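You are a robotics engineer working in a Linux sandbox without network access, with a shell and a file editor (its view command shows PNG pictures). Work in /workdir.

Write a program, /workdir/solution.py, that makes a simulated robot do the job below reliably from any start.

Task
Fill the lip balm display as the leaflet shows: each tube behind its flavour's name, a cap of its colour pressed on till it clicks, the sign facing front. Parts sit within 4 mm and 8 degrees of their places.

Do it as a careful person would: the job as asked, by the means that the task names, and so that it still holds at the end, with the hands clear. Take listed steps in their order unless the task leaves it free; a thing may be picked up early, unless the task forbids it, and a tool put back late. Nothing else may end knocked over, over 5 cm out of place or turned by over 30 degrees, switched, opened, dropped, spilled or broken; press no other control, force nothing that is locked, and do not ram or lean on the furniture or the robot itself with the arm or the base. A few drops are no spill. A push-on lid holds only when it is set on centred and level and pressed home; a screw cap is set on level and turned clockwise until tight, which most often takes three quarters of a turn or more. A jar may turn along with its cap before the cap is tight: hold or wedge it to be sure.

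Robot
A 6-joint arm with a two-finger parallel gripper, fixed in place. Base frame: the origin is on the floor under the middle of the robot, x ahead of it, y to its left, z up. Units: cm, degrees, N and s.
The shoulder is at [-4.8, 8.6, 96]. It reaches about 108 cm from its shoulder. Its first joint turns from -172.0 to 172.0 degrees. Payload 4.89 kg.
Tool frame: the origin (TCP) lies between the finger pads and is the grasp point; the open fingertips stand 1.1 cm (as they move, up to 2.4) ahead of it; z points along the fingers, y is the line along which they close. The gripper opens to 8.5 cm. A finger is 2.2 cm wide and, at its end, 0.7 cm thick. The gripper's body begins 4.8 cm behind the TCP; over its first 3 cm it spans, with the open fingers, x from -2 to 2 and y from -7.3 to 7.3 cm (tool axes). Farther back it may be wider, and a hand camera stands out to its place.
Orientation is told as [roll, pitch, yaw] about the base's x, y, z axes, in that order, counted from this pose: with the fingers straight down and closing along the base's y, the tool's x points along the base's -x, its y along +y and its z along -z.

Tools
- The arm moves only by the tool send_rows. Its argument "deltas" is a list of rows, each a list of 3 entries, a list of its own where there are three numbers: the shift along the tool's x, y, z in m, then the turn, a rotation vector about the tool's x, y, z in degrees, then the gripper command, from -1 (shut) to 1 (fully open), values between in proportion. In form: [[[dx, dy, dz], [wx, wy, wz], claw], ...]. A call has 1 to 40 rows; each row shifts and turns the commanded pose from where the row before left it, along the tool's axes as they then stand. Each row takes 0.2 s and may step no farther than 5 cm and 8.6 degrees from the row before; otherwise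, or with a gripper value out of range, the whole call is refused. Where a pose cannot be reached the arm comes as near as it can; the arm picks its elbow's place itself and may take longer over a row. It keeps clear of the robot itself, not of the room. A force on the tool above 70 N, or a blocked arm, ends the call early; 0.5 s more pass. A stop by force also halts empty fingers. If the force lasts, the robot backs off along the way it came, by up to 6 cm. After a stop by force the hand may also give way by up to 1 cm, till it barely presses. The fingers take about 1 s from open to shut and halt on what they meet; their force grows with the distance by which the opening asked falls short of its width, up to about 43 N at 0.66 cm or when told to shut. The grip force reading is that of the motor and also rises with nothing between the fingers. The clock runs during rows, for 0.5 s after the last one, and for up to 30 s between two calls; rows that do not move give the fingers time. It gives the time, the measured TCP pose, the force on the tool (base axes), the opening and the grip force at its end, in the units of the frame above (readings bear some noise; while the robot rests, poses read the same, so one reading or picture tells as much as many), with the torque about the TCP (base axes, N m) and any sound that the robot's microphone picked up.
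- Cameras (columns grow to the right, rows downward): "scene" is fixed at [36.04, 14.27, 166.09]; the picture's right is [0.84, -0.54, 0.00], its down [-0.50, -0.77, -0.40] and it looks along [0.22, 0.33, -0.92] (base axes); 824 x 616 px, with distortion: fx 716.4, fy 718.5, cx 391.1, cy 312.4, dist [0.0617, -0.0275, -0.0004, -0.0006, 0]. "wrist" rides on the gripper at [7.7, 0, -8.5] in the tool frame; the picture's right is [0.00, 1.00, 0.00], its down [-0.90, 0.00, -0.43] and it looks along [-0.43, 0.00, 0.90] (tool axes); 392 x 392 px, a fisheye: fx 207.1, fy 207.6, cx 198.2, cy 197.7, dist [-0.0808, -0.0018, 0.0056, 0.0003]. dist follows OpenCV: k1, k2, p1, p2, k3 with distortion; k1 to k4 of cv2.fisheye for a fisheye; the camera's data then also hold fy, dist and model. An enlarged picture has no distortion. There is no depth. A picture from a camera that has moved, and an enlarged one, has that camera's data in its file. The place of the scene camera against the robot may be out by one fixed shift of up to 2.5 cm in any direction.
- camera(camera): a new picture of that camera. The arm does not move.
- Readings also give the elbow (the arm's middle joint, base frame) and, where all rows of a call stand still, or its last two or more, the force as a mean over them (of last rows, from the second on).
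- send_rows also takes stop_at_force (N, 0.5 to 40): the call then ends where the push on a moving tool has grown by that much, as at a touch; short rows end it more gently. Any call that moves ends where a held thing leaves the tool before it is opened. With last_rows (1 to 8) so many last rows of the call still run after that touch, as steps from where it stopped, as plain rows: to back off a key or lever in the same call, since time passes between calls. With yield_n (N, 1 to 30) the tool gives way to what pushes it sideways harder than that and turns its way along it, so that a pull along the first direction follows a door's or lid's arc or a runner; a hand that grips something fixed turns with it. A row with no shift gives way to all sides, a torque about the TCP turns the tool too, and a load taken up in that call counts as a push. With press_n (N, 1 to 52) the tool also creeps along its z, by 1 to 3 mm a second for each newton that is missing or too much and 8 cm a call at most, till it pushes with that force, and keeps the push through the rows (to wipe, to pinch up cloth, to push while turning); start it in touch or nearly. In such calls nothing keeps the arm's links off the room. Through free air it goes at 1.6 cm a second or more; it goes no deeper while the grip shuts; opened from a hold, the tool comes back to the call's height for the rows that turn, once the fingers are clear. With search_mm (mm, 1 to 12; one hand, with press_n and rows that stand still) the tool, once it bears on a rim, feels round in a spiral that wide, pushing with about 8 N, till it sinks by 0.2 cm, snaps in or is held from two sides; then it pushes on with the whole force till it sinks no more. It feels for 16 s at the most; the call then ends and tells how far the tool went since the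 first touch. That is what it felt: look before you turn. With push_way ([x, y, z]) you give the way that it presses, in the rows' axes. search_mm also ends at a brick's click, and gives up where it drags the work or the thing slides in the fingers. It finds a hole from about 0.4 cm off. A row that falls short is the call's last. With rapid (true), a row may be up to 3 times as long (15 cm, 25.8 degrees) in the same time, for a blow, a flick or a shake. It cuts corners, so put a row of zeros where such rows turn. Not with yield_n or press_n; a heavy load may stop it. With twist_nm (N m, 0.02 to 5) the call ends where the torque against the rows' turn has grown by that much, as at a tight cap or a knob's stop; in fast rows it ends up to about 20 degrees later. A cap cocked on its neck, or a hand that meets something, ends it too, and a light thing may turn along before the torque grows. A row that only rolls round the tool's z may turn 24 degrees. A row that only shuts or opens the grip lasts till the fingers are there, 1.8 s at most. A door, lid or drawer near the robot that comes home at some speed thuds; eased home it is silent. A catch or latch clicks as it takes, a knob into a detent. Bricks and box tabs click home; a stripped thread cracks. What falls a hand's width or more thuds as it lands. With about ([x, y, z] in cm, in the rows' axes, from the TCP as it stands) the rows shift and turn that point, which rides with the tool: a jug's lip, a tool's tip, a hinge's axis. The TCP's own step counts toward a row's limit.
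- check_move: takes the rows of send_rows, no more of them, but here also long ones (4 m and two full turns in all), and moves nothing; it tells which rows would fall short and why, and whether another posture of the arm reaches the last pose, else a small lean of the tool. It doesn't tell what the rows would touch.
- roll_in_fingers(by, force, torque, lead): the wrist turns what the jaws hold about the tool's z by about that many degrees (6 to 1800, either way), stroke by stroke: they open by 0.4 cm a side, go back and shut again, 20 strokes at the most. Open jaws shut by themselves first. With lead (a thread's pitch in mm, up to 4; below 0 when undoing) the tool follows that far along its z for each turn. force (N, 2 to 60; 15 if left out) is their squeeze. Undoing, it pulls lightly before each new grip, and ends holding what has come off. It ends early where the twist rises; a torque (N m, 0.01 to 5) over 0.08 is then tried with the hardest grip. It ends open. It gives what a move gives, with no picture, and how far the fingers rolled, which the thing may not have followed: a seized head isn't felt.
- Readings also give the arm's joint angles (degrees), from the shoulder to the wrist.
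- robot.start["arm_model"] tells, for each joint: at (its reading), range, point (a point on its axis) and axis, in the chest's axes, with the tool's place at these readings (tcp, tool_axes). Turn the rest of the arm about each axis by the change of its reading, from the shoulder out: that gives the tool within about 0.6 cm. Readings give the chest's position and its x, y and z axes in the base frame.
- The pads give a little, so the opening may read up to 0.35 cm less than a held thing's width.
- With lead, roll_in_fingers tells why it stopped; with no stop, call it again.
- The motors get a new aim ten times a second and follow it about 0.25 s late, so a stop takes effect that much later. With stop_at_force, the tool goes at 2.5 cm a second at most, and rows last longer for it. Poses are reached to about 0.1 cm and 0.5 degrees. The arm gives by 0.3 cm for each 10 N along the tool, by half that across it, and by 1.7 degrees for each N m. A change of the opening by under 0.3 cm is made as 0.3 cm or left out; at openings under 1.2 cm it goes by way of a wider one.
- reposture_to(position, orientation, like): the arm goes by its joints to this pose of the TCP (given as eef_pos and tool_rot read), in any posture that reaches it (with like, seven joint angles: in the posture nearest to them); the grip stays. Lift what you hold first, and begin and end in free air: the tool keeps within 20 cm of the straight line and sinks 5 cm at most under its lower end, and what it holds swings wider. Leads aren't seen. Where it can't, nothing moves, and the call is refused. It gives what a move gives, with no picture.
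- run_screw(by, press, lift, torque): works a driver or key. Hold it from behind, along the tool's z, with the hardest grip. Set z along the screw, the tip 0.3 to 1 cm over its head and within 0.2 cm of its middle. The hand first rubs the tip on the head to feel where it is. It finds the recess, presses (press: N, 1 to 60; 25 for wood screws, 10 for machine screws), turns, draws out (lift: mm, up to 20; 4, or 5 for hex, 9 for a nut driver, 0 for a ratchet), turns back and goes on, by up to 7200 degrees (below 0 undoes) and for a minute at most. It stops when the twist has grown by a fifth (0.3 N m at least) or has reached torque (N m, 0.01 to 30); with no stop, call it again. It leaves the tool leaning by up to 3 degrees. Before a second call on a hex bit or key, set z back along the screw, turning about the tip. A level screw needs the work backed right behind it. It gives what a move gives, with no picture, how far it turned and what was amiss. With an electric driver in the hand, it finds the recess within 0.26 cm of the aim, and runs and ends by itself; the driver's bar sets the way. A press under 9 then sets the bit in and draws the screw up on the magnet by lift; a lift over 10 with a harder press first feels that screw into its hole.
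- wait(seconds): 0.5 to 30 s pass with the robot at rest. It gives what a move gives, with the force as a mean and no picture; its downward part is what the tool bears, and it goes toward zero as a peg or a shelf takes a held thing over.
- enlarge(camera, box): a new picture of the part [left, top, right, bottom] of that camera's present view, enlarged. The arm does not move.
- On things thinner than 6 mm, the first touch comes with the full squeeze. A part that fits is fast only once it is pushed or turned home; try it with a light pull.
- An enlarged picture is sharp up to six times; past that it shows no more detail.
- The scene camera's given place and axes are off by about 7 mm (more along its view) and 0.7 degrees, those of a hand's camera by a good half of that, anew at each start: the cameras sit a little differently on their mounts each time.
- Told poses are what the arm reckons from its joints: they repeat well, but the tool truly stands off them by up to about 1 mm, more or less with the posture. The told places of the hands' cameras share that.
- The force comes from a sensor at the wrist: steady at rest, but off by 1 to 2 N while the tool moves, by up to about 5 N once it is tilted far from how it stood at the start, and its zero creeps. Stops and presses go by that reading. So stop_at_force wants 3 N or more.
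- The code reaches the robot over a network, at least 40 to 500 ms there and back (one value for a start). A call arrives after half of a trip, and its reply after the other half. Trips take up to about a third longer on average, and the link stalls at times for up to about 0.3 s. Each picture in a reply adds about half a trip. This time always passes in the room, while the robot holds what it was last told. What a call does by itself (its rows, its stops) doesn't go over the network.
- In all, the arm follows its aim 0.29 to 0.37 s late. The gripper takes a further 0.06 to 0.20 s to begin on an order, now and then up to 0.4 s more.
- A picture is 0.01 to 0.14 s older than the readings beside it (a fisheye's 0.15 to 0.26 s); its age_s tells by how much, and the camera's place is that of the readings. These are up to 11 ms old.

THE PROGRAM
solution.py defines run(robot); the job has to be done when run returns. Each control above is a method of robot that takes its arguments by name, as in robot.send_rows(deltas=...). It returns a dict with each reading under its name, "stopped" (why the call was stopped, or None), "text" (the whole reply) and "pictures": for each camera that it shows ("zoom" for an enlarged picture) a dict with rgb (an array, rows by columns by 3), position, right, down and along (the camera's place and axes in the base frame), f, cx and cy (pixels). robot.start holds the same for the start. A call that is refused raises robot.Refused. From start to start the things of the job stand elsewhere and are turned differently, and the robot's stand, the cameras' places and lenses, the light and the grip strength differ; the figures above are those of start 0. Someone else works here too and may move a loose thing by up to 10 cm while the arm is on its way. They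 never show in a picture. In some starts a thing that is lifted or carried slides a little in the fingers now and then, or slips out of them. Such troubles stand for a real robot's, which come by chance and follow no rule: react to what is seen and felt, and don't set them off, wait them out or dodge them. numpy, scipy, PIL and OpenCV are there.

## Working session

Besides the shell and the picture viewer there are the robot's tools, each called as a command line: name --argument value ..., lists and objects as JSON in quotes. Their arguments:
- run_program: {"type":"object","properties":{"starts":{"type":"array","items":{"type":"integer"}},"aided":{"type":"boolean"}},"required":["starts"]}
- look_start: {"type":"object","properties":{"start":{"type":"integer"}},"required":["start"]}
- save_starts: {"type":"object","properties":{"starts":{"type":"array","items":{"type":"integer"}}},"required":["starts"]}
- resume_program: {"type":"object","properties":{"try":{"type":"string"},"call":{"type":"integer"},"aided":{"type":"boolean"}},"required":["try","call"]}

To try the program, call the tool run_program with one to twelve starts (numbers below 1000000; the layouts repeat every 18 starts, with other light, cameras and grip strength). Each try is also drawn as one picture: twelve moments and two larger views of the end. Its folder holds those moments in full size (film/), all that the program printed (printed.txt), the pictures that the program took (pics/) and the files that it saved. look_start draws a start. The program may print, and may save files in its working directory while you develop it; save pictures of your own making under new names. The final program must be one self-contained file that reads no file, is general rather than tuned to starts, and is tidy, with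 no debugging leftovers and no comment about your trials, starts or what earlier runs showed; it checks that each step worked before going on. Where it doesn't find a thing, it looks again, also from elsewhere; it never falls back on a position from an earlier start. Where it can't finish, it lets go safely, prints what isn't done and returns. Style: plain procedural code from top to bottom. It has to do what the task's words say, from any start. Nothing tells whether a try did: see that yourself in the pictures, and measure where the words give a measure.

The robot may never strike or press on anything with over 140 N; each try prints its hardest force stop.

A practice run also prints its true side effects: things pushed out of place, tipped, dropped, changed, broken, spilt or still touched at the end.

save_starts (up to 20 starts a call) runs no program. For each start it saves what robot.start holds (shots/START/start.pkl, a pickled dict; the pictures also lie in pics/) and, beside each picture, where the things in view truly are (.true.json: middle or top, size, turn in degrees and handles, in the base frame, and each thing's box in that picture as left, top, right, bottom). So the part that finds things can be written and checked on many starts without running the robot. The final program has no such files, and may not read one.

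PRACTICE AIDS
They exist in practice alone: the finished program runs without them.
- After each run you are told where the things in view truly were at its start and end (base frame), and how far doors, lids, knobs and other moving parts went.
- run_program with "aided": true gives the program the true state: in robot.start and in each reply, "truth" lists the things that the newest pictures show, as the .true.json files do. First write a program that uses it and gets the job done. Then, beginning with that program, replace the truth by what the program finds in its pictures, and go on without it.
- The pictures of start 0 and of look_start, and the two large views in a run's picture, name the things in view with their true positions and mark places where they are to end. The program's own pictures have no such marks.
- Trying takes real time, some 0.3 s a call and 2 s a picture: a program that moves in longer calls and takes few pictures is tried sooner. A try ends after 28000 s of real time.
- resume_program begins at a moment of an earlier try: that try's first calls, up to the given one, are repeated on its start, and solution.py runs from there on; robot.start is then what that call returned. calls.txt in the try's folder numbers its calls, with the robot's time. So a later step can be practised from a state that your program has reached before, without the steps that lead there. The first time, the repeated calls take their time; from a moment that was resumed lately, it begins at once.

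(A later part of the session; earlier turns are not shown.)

View /workdir/tmp/m0.jpg

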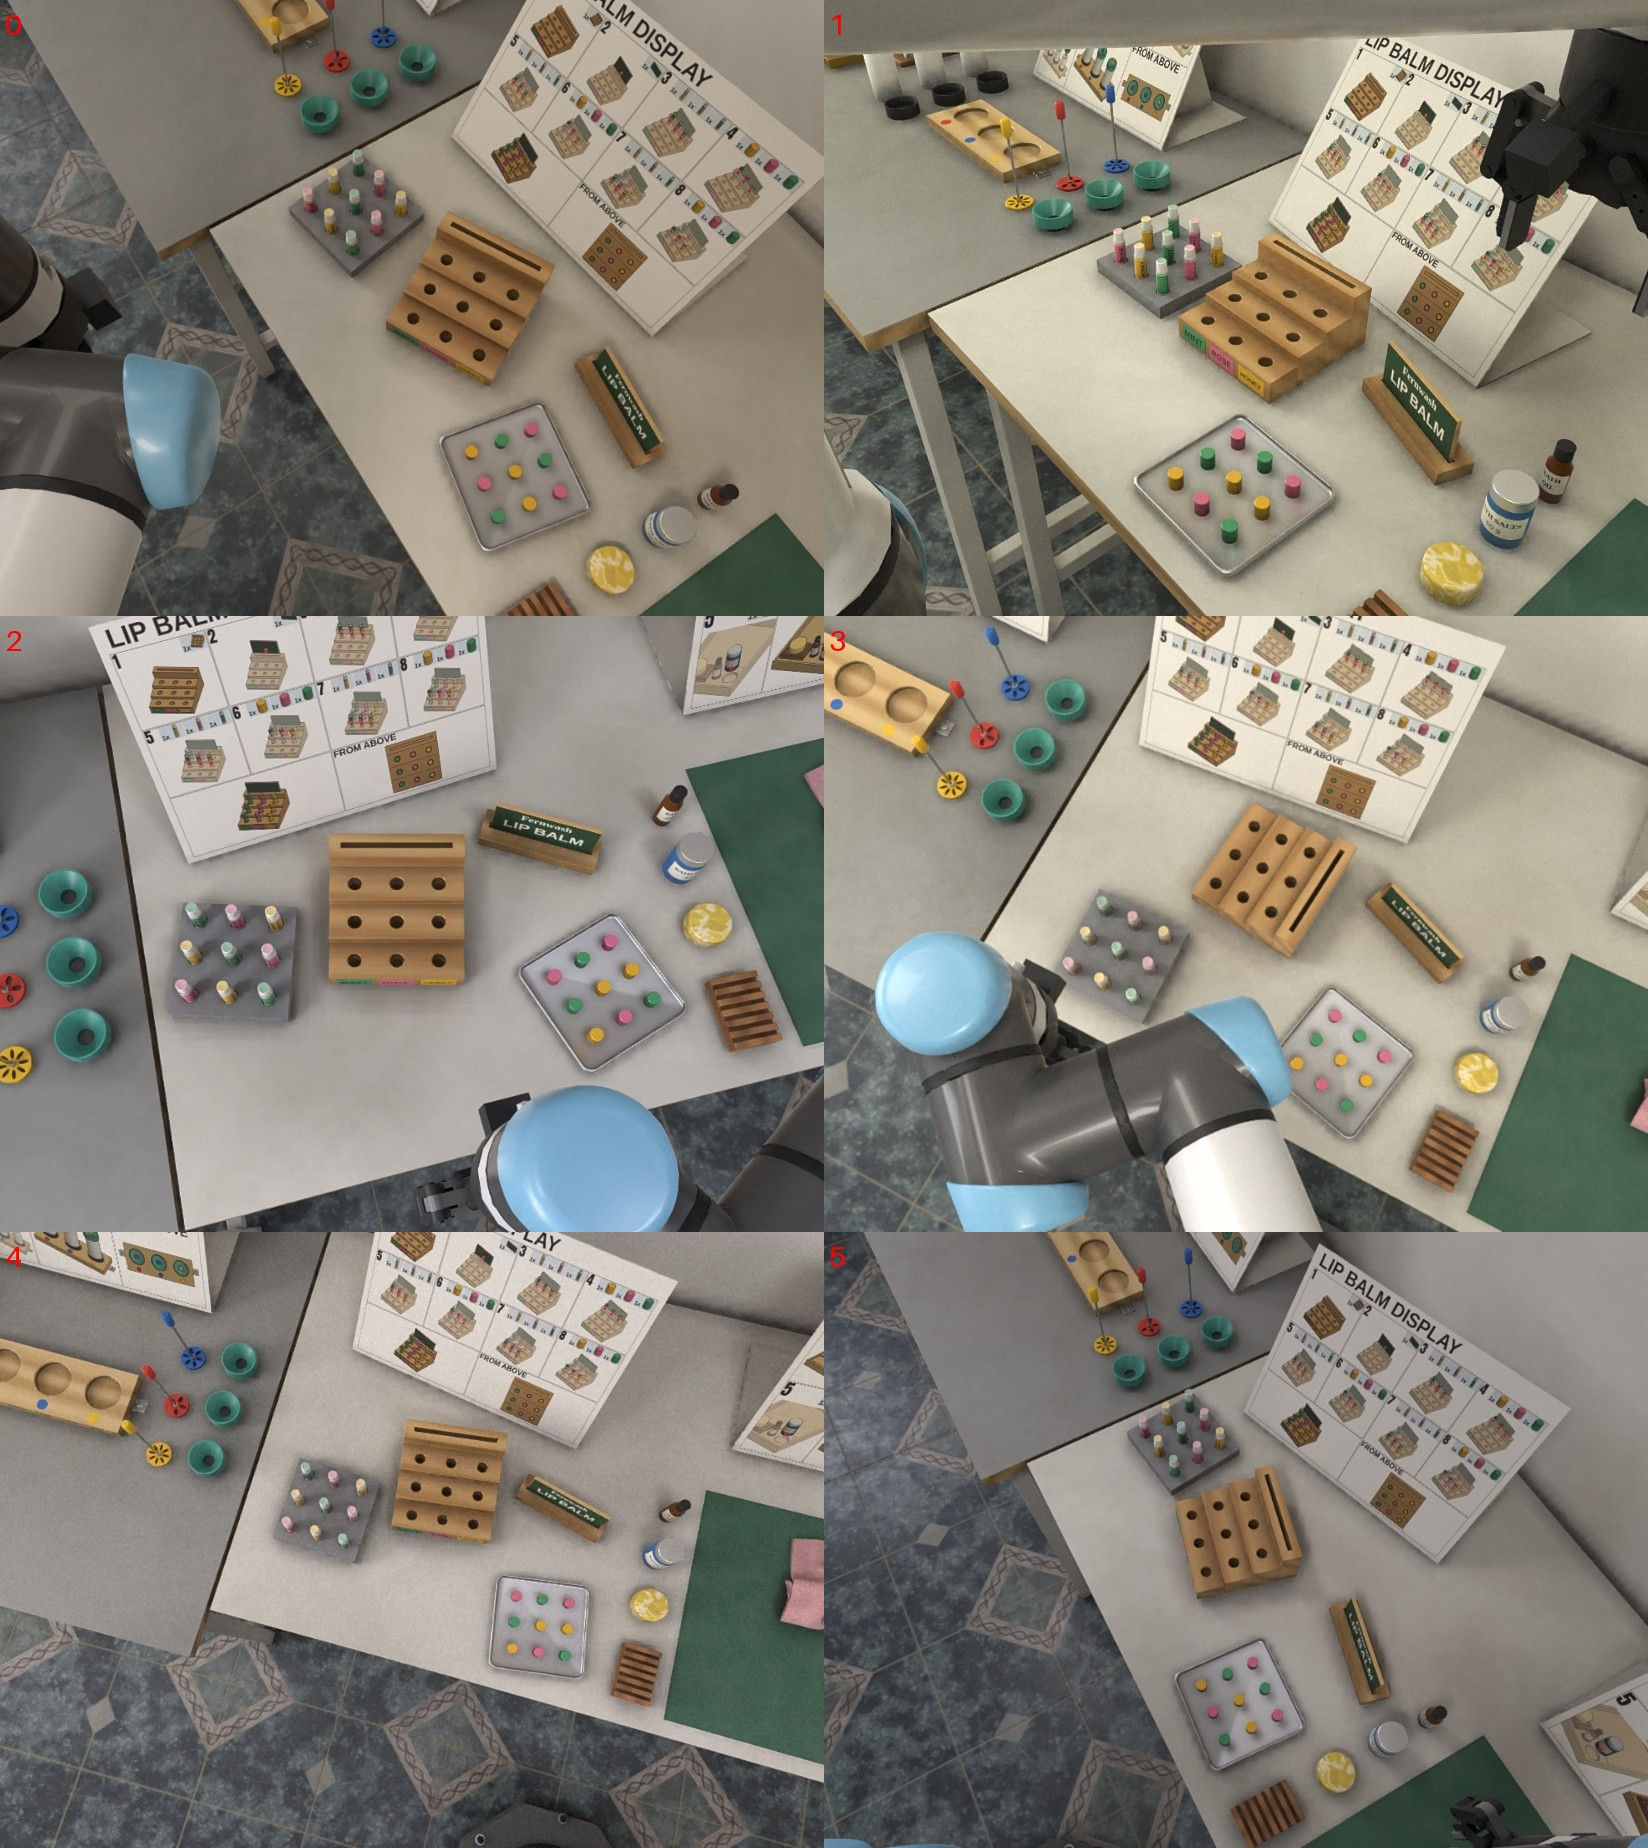

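View /workdir/tmp/m1.jpg

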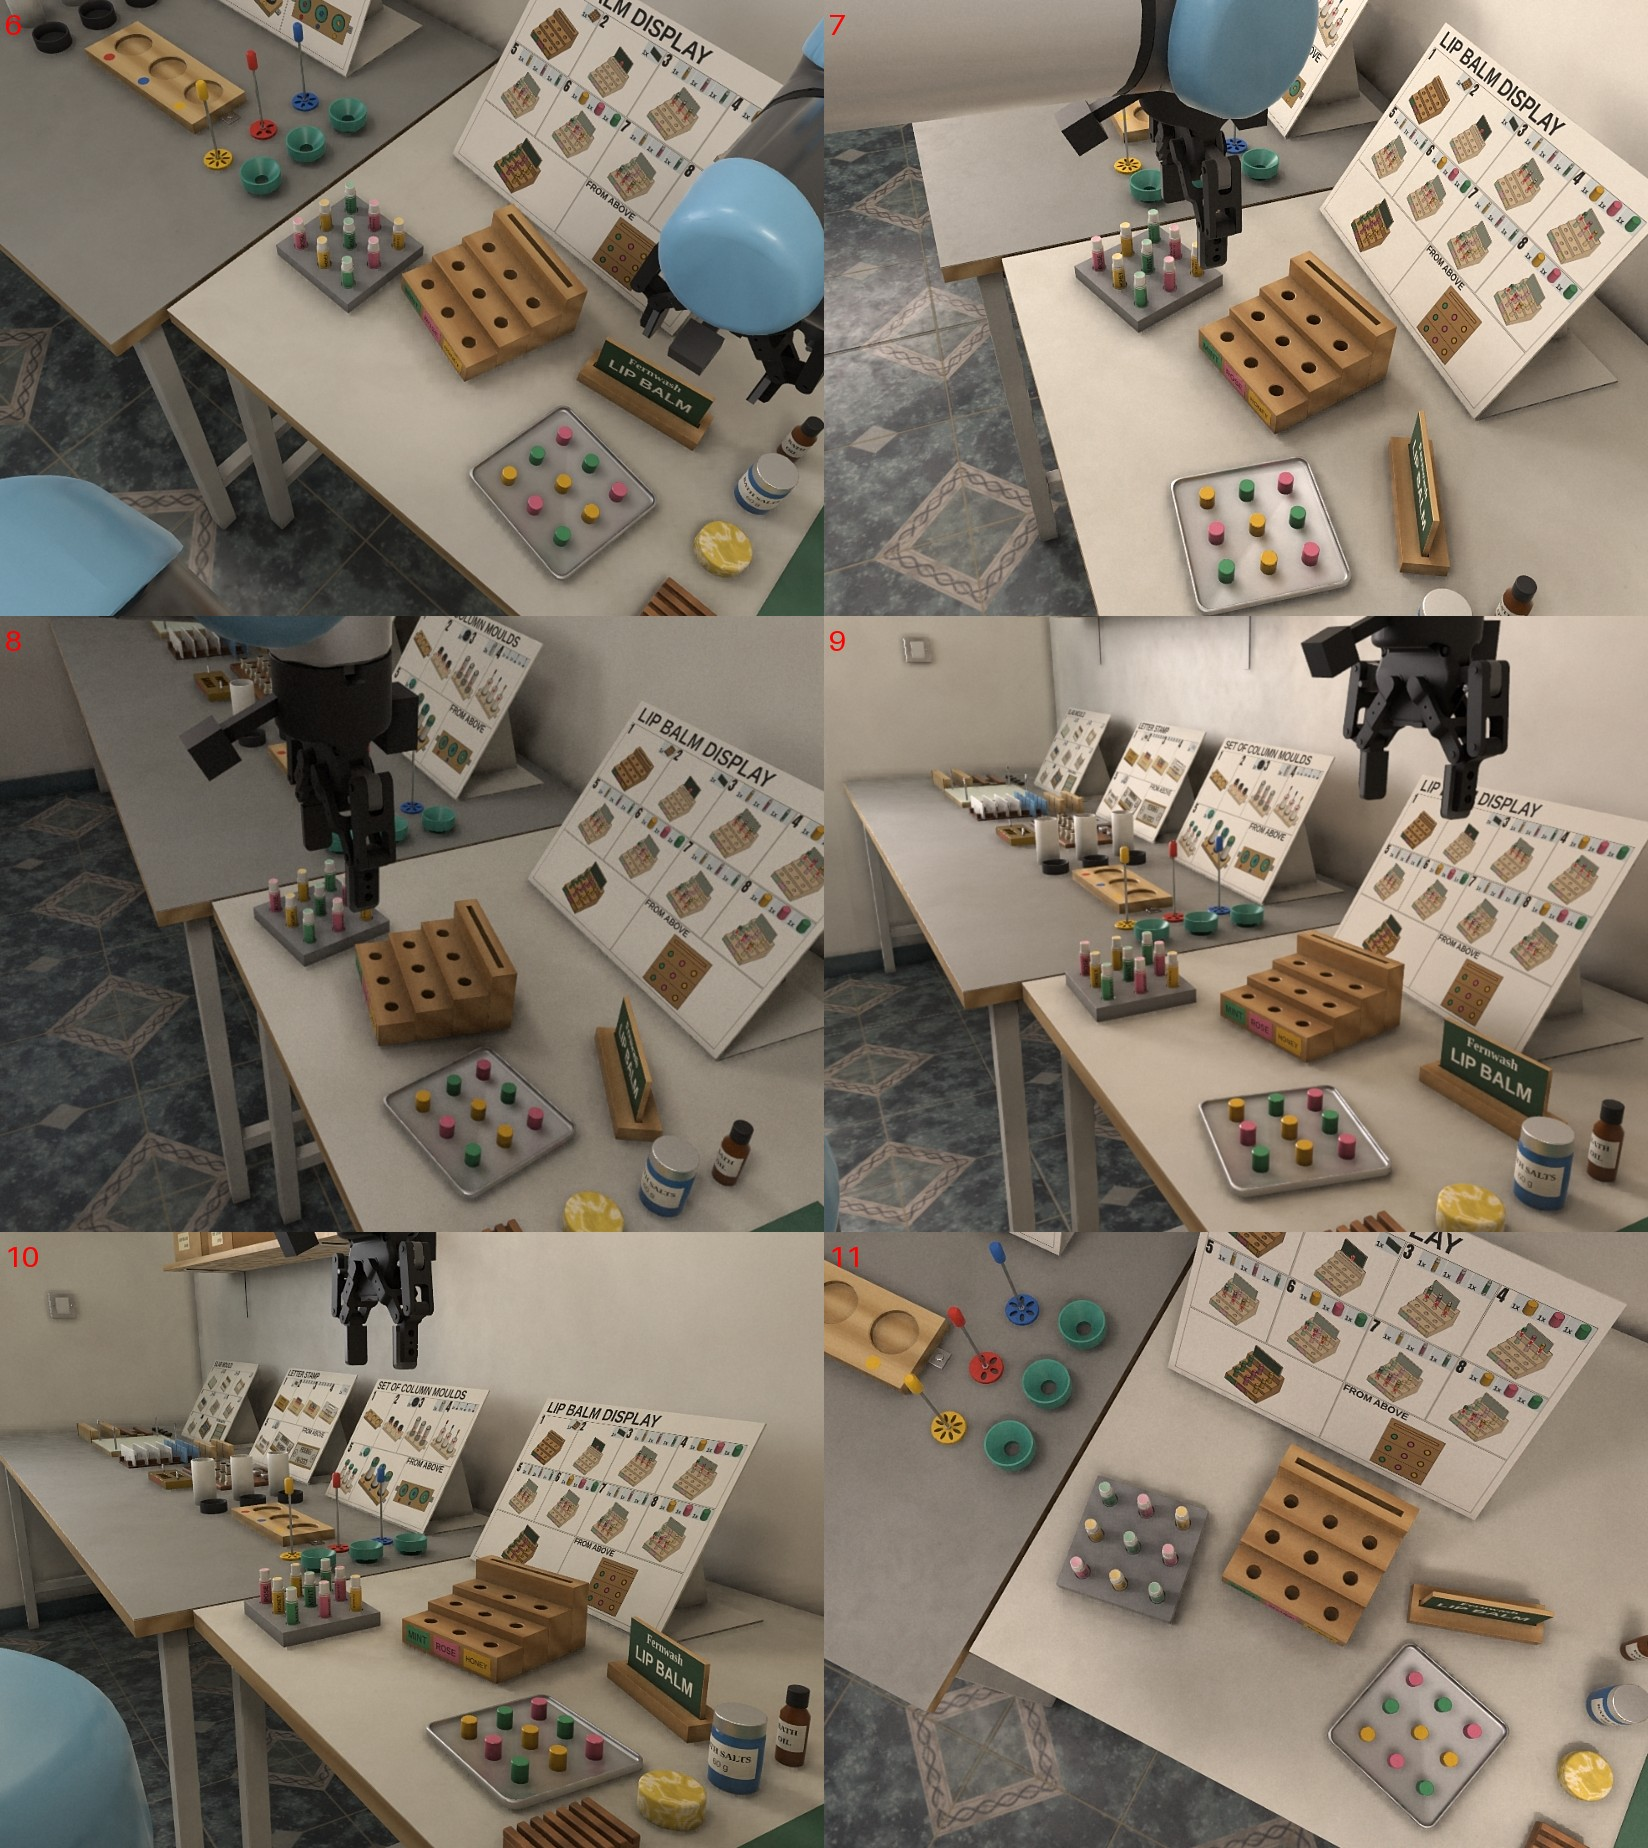

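View /workdir/tmp/m2.jpg

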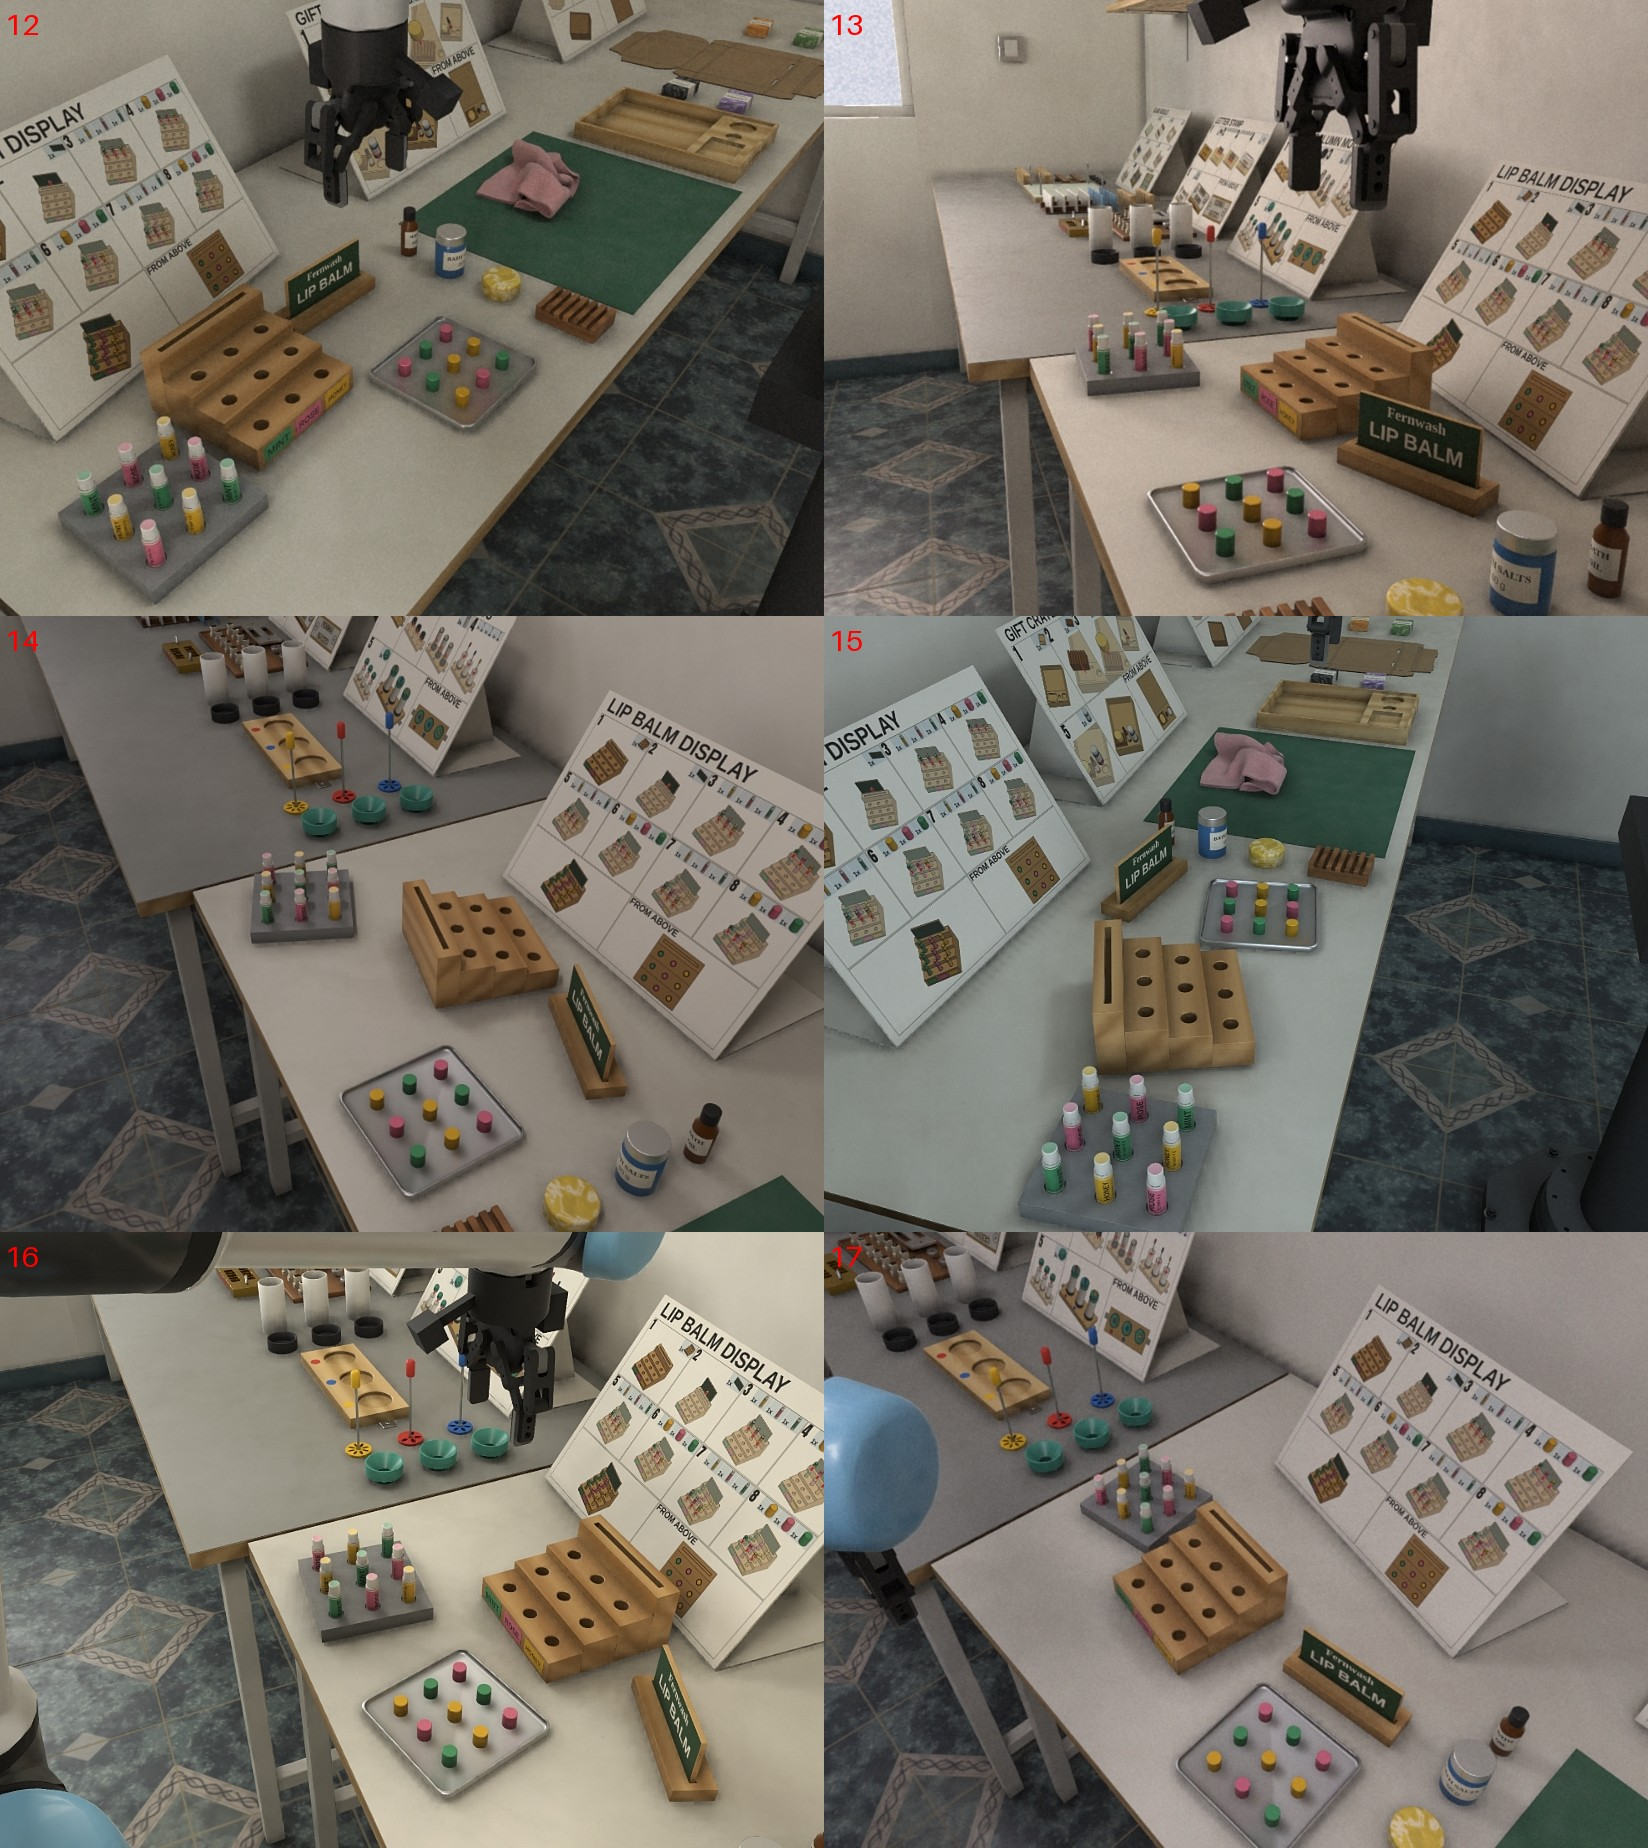

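```bash
cd /workdir; cat > solution.py <<'E'
import numpy as np, pickle, json
from scipy.spatial.transform import Rotation as Rot
R0=np.diag([-1.,1,-1])
def pose(r):
    return np.array(r['eef_pos'],float), Rot.from_euler('xyz',r['tool_rot'],degrees=True).as_matrix()@R0
def run(robot):
    s=robot.start
    print(s.keys())
    print(json.dumps(s.get('truth'),default=str))
    for box in ([620,80,824,260],[500,230,700,430],[700,130,824,260],[560,60,680,180],[640,100,760,220],[520,160,640,280],[600,200,720,320],[680,230,800,350],[370,240,580,440],[240,160,410,340]):
        r=robot.enlarge(camera='scene',box=box)
        z=r['pictures']['zoom']
        print({k:(v if k!='rgb' else v.shape) for k,v in z.items()})
    print(r['text'])
    r=robot.enlarge(camera='wrist',box=[130,130,260,260])
    z=r['pictures']['zoom']
    print({k:(v if k!='rgb' else v.shape) for k,v in z.items()})
    r=robot.send_rows(deltas=[[[0,0,-0.01],[0,0,0],0.]])
    print(r['text']); print(r.keys(), r['pictures'].keys())
    print(dir(robot))
E
```

```text
(no output)
```

run_program --starts '[7]' --aided true

```text
start 7: the program ran to its end; ended at 3 s after 12 calls; force stops 0; side effects: none; picture: runs/003_start7/film.png
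truly, at the start (base frame, cm): lip balm display middle [66.2, 39.9, 78.2], turned -77.0 degrees; mint lip balm middle [54.4, 60.0, 77.6], turned -69.0 degrees; mint lip balm middle [51.8, 54.1, 77.6], turned -19.0 degrees; mint lip balm middle [57.1, 65.9, 77.6], turned 31.0 degrees; rose lip balm middle [48.5, 62.7, 77.6], turned -69.0 degrees; rose lip balm middle [56.1, 55.7, 77.6], turned -19.0 degrees; rose lip balm middle [58.8, 61.6, 77.6], turned 31.0 degrees; honey lip balm middle [50.1, 58.4, 77.6], turned -69.0 degrees; honey lip balm middle [52.8, 64.3, 77.6], turned -19.0 degrees; honey lip balm middle [60.4, 57.3, 77.6], turned 31.0 degrees; display sign middle [70.0, 17.1, 78.0], turned -115.0 degrees; green cap middle [49.0, 16.2, 75.3], turned -97.0 degrees; green cap middle [54.1, 23.9, 75.3], turned -97.0 degrees; green cap middle [57.7, 19.3, 75.3], turned -97.0 degrees; pink cap middle [49.5, 20.3, 75.3], turned -97.0 degrees; pink cap middle [58.2, 23.4, 75.3], turned -97.0 degrees
truly, at the end (base frame, cm): lip balm display middle [66.2, 39.9, 78.2], turned -77.0 degrees; mint lip balm middle [54.4, 60.0, 77.6], turned -69.0 degrees; mint lip balm middle [51.8, 54.1, 77.6], turned -19.0 degrees; mint lip balm middle [57.1, 65.9, 77.6], turned 31.0 degrees; rose lip balm middle [48.5, 62.7, 77.6], turned -69.0 degrees; rose lip balm middle [56.1, 55.7, 77.6], turned -19.0 degrees; rose lip balm middle [58.8, 61.6, 77.6], turned 31.0 degrees; honey lip balm middle [50.1, 58.4, 77.6], turned -69.0 degrees; honey lip balm middle [52.8, 64.3, 77.6], turned -19.0 degrees; honey lip balm middle [60.4, 57.3, 77.6], turned 31.0 degrees; display sign middle [70.0, 17.1, 78.0], turned -115.0 degrees; green cap middle [49.0, 16.2, 75.3], turned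 -97.0 degrees; green cap middle [54.1, 23.9, 75.3], turned -97.0 degrees; green cap middle [57.7, 19.3, 75.3], turned -97.0 degrees; pink cap middle [49.5, 20.3, 75.3], turned -97.0 degrees; pink cap middle [58.2, 23.4, 75.3], turned -97.0 degrees
e_s': 0.056, 'rgb': (613, 824, 3)}
{'position': array([ 34.25, -21.17, 144.97]), 'right': array([ 0.9376, -0.3476,  0.    ]), 'down': array([-0.2368, -0.6385, -0.7323]), 'along': array([ 0.2546,  0.6866, -0.681 ]), 'f': 4211.7, 'cx': -963.4, 'cy': 574.1, 'age_s': 0.099, 'rgb': (613, 824, 3)}
{'position': array([ 34.25, -21.17, 144.97]), 'right': array([ 0.9376, -0.3476,  0.    ]), 'down': array([-0.2368, -0.6385, -0.7323]), 'along': array([ 0.2546,  0.6866, -0.681 ]), 'f': 4220.5, 'cx': -1370.2, 'cy': 420.8, 'age_s': 0.075, 'rgb': (613, 824, 3)}
{'position': array([ 34.25, -21.17, 144.97]), 'right': array([ 0.9376, -0.3476,  0.    ]), 'down': array([-0.2368, -0.6385, -0.7323]), 'along': array([ 0.2546,  0.6866, -0.681 ]), 'f': 2517.5, 'cx': 154.5, 'cy': 221.9, 'age_s': 0.041, 'rgb': (613, 824, 3)}
{'position': array([ 34.25, -21.17, 144.97]), 'right': array([ 0.9376, -0.3476,  0.    ]), 'down': array([-0.2368, -0.6385, -0.7323]), 'along': array([ 0.2546,  0.6866, -0.681 ]), 'f': 2799.4, 'cx': 637.5, 'cy': 518.8, 'age_s': 0.084, 'rgb': (613, 824, 3)}
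3.42 times; it has an f, cx and cy of its own
{'position': array([ 42.79,  29.51, 114.79]), 'right': array([0.0018, 1.    , 0.0017]), 'down': array([ 0.9028, -0.0023,  0.43  ]), 'along': array([ 4.300e-01,  8.000e-04, -9.028e-01]), 'f': 569.6, 'cx': 206.3, 'cy': 204.7, 'age_s': 0.213, 'rgb': (392, 392, 3)}
time_s: 2.7
eef_pos: [50.41, 29.54, 107.4]
tool_rot: [0.1, 0.0, 0.0]
contact_force: [-0.3, 0.4, -0.4]
ft_torque: [-0.05, -0.05, -0.01]
opening: 4.29
gripper_force: 0.1
joint angles: [19.1, 4.1, 0.0, 96.0, 100.1, 90.0, 19.1]
elbow: [8.6, 1.6, 138.42]
joints allow a turn about the tool's z of: [150.0, -190.0]
chest position: [-0.01, 0.02, 95.98]
chest axes: [[1.0, 0.0, 0.0], [0.0, 1.0, 0.0], [0.0, 0.0, 1.0]]
dict_keys(['stopped', 'text', 'time_s', 'eef_pos', 'tool_rot', 'contact_force', 'ft_torque', 'opening', 'gripper_force', 'joint angles', 'elbow', "joints allow a turn about the tool's z of", 'chest position', 'chest axes', 'truth', 'pictures']) dict_keys([])
['Refused', '__class__', '__delattr__', '__dict__', '__dir__', '__doc__', '__eq__', '__firstlineno__', '__format__', '__ge__', '__getattr__', '__getattribute__', '__getstate__', '__gt__', '__hash__', '__init__', '__init_subclass__', '__le__', '__lt__', '__module__', '__ne__', '__new__', '__reduce__', '__reduce_ex__', '__repr__', '__setattr__', '__sizeof__', '__static_attributes__', '__str__', '__subclasshook__', '__weakref__', '_answer', '_n', 'start']
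```

```bash
cd /workdir; ls -R runs/003_start7 | head -70; head -c 1500 runs/003_start7/printed.txt; cat runs/003_start7/calls.txt
```

```text
runs/003_start7:
calls.txt
film
film.png
pics
printed.txt
solution.py

runs/003_start7/film:
00_0s.png
01_0s.png
02_0s.png
03_0s.png
04_0s.png
05_0s.png
06_3s.png
07_3s.png
08_3s.png
09_3s.png
10_3s.png
11_3s.png

runs/003_start7/pics:
000_scene.json
000_scene.png
000_wrist.json
000_wrist.png
001_zoom.json
001_zoom.png
002_zoom.json
002_zoom.png
003_zoom.json
003_zoom.png
004_zoom.json
004_zoom.png
005_zoom.json
005_zoom.png
006_zoom.json
006_zoom.png
007_zoom.json
007_zoom.png
008_zoom.json
008_zoom.png
009_zoom.json
009_zoom.png
010_zoom.json
010_zoom.png
011_zoom.json
011_zoom.png
dict_keys(['stopped', 'text', 'time_s', 'eef_pos', 'tool_rot', 'contact_force', 'ft_torque', 'opening', 'gripper_force', 'joint angles', 'elbow', 'chest position', 'chest axes', 'truth', 'pictures', 'arm_model'])
[{"name": "lip balm display", "centre": [66.2, 39.9, 78.2], "size": [16.0, 16.2, 8.5], "yaw": -77.0, "tilt": 0, "foot_top_z": [74.0, 82.5]}, {"name": "mint lip balm", "centre": [54.4, 60.0, 77.6], "size": [1.5, 1.5, 6.2], "yaw": -69.0, "tilt": 0, "foot_top_z": [74.5, 80.7]}, {"name": "mint lip balm", "centre": [51.8, 54.1, 77.6], "size": [1.5, 1.5, 6.2], "yaw": -19.0, "tilt": 0, "foot_top_z": [74.5, 80.7]}, {"name": "mint lip balm", "centre": [57.1, 65.9, 77.6], "size": [1.5, 1.5, 6.2], "yaw": 31.0, "tilt": 0, "foot_top_z": [74.5, 80.7]}, {"name": "rose lip balm", "centre": [48.5, 62.7, 77.6], "size": [1.5, 1.5, 6.2], "yaw": -69.0, "tilt": 0, "foot_top_z": [74.5, 80.7]}, {"name": "rose lip balm", "centre": [56.1, 55.7, 77.6], "size": [1.5, 1.5, 6.2], "yaw": -19.0, "tilt": 0, "foot_top_z": [74.5, 80.7]}, {"name": "rose lip balm", "centre": [58.8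, 61.6, 77.6], "size": [1.5, 1.5, 6.2], "yaw": 31.0, "tilt": 0, "foot_top_z": [74.5, 80.7]}, {"name": "honey lip balm", "centre": [50.1, 58.4, 77.6], "size": [1.5, 1.5, 6.2], "yaw": -69.0, "tilt": 0, "foot_top_z": [74.5, 80.7]}, {"name": "honey lip balm", "centre": [52.8, 64.3, 77.6], "size": [1.5, 1.5, 6.2], "yaw": -19.0, "tilt": 0, "foot_top_z": [74.5, 80.7]}, {"name": "honey lip balm", "centre": [60.4, 57.3, 77.6], "size": [1 0.1 s enlarge
2 0.2 s enlarge
3 0.3 s enlarge
4 0.4 s enlarge
5 0.5 s enlarge
6 0.6 s enlarge
7 0.7 s enlarge
8 0.8 s enlarge
9 0.9 s enlarge
10 1.0 s enlarge
11 1.1 s enlarge
12 2.7 s send_rows
```

View /workdir/runs/003_start7/pics/001_zoom.png

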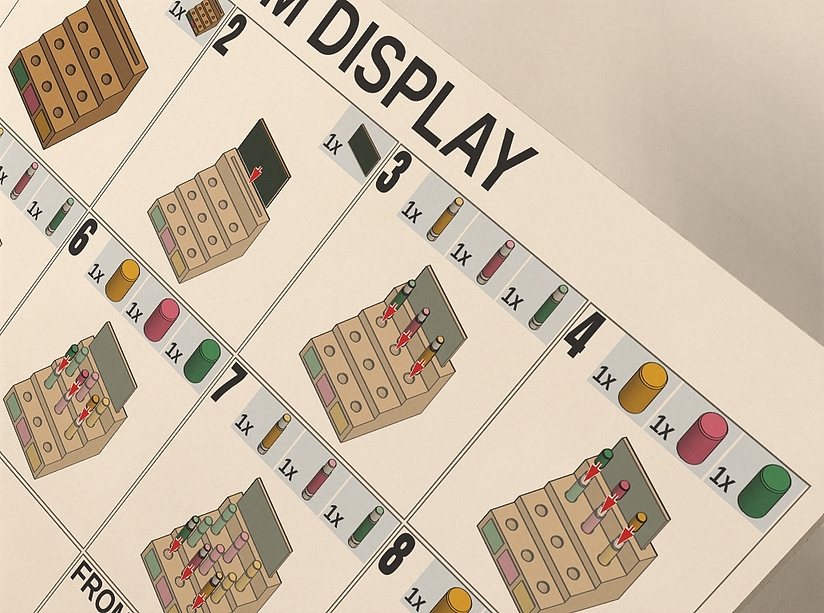

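View /workdir/runs/003_start7/pics/002_zoom.png

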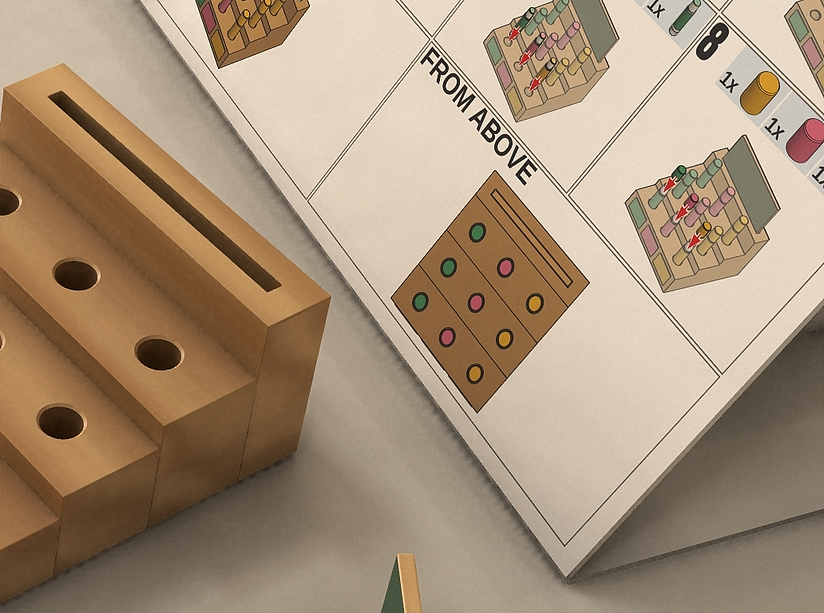

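View /workdir/runs/003_start7/pics/009_zoom.png

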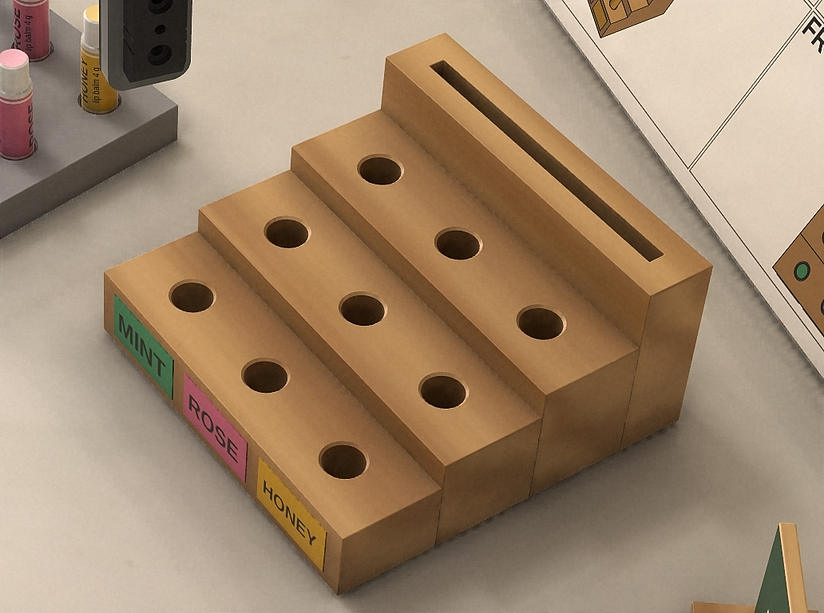

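View /workdir/runs/003_start7/pics/010_zoom.png

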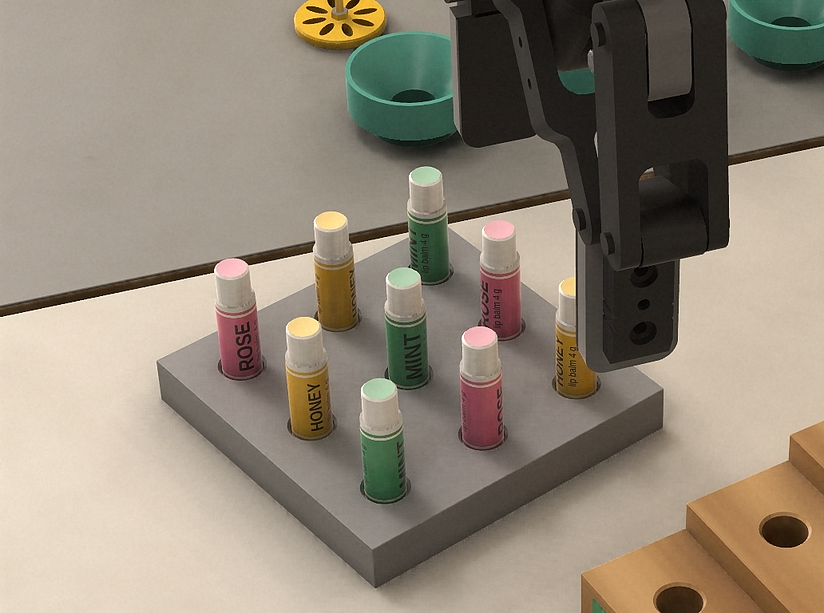

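View /workdir/runs/003_start7/film.png

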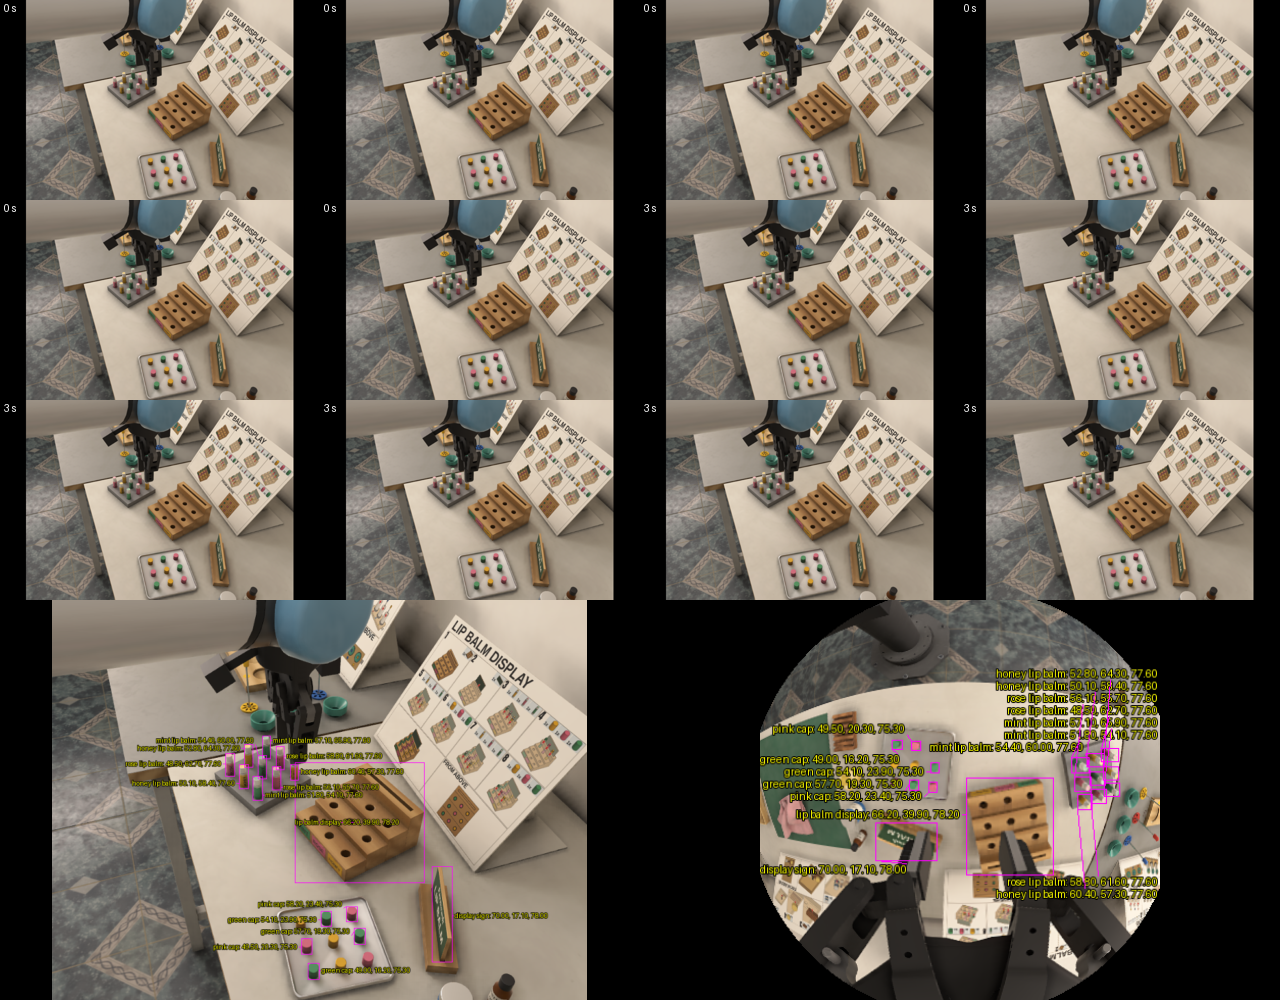

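```bash
cd /workdir; cat > tmp/base.py <<'E'
import numpy as np, pickle, json
from scipy.spatial.transform import Rotation as Rot
R0=np.diag([-1.,1,-1])
S={}
def Rz(a): return Rot.from_euler('z',a,degrees=True).as_matrix()
def pose(r):
    return np.array(r['eef_pos'],float), Rot.from_euler('xyz',r['tool_rot'],degrees=True).as_matrix()@R0
def claw(w): return float(np.clip(w/8.5*2-1,-1,1))
def send(rows,**kw):
    r=S['robot'].send_rows(deltas=rows,**kw); S['r']=r
    return r
def move(p,yaw,w=None,step=4.,tilt=0,hold=0,**kw):
    if w is not None: S['w']=w
    p0,Ra=pose(S['r'])
    y0=S['r']['tool_rot'][2]; y0+=360*round((S['yaw']-y0)/360)
    Rb=Rz(yaw)@Rot.from_euler('y',tilt,degrees=True).as_matrix()@R0
    ta=Rot.from_matrix(Rz(-y0)@Ra@R0).as_rotvec(); tb=np.radians([0,tilt,0])
    p=np.array(p,float)
    n=int(max(1,np.ceil(np.linalg.norm(p-p0)/step),np.ceil(np.hypot(yaw-y0,np.degrees(np.linalg.norm(ta-tb)))/8)))
    rows=[];pk,Rk=p0,Ra
    for k in range(1,n+1):
        s=k/n
        pn=p0+(p-p0)*s; Rn=Rz(y0+(yaw-y0)*s)@Rot.from_rotvec(ta+(tb-ta)*s).as_matrix()@R0
        rows.append([(Rk.T@(pn-pk)/100).tolist(),Rot.from_matrix(Rk.T@Rn).as_rotvec(degrees=True).tolist(),claw(S['w'])])
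        pk,Rk=pn,Rn
    rows+=[[[0,0,0],[0,0,0],claw(S['w'])]]*hold
    S['yaw']=yaw
    for i in range(0,len(rows),40):
        r=send(rows[i:i+40],**kw)
    q,Rq=pose(r)
    print('move',p.round(2),yaw,'err',(q-p).round(2),Rot.from_matrix(Rq@Rb.T).as_rotvec(degrees=True).round(2),'F',r['contact_force'],'open',r['opening'],r['gripper_force'],r['stopped'],{k:v for k,v in r.items() if k in('sound','sounds')})
    return r
def init(robot):
    S.update(robot=robot,r=robot.start,w=robot.start['opening'],yaw=robot.start['tool_rot'][2],shots=[])
def shot(box=None,cam='wrist',tag=''):
    rb=S['robot']
    r=rb.camera(camera=cam) if box is None else rb.enlarge(camera=cam,box=[float(b) for b in box])
    p=list(r['pictures'].values())[0]
    S['shots'].append(dict(tag=tag,pic=p,r={k:v for k,v in S['r'].items() if k!='pictures'},truth=r.get('truth'),keys=list(r.keys())))
    return p
def aim(P,zoom,tag=''):
    p,R=pose(S['r'])
    c=R.T@(np.array(P)-p)-np.array([7.7,0,-8.5])
    v=np.array([c[1],c@[-.9023,0,-.4311],c@[-.4311,0,.9023]])
    th=np.arctan2(np.hypot(v[0],v[1]),v[2]); d=th*(1-.0808*th**2)*207.3/np.hypot(v[0],v[1])
    u=np.array([198.2,197.7])+v[:2]*d; h=196/zoom
    u=np.clip(u,h,392-h)
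    return shot([u[0]-h,u[1]-h,u[0]+h,u[1]+h],tag=tag)
def done():
    pickle.dump(S['shots'],open('shots.pkl','wb'))
E
cat tmp/base.py > solution.py; cat >> solution.py <<'E'
def run(robot):
    init(robot)
    T={t['name']:t for t in robot.start['truth']}
    D=np.array(T['lip balm display']['centre']); dy=T['lip balm display']['yaw']+90
    move([62,38,112],0,8.5); shot(tag='over')
    move([62,38,112],0,8.5)
    move([62,38,112],0,8.5,hold=3)
    aim([55,38,74],1.5,'over')
    for yaw,off,z in ((0,0,100),(0,5,95),(90,0,100),(-90,0,100),(170,0,100),(0,-4,95)):
        move([*(D[:2]+(Rz(dy+yaw)@[off,0,0])[:2]),z],dy+yaw,8.5,hold=2)
        aim(D,2,'disp')
    Rk=[54.4,60,80.7]
    move([54.4+7.7,60,92],21,2.8,hold=4); shot(tag='rack'); aim(Rk,2,'rack');aim(Rk,6,'rack')
    move([54.4,60,86],21,2.8,hold=2); shot(tag='rack'); aim(Rk,2,'rack');aim(Rk,6,'rack')
    move([54.4,60,100],0)
    C=[53.6,19.8,76.2]
    move([53.6+5,19.8,100],0)
    move([53.6+5,19.8,88],0,hold=2); shot(tag='tray'); aim(C,2,'tray');aim(C,6,'tray')
    move([53.6,19.8,81],0,hold=2); shot(tag='tray'); aim(C,2,'tray');aim(C,6,'tray')
    move([53.6,19.8,95],0)
    G=[70,17.1,81.5]
    move([70,17.1,92],-25,hold=2); shot(tag='sign'); aim(G,2,'sign')
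    move([70,17.1,90],65,hold=2); shot(tag='sign'); aim(G,2,'sign')
    print(S['shots'][-1]['keys'])
    done()
E
```

```text
(no output)
```

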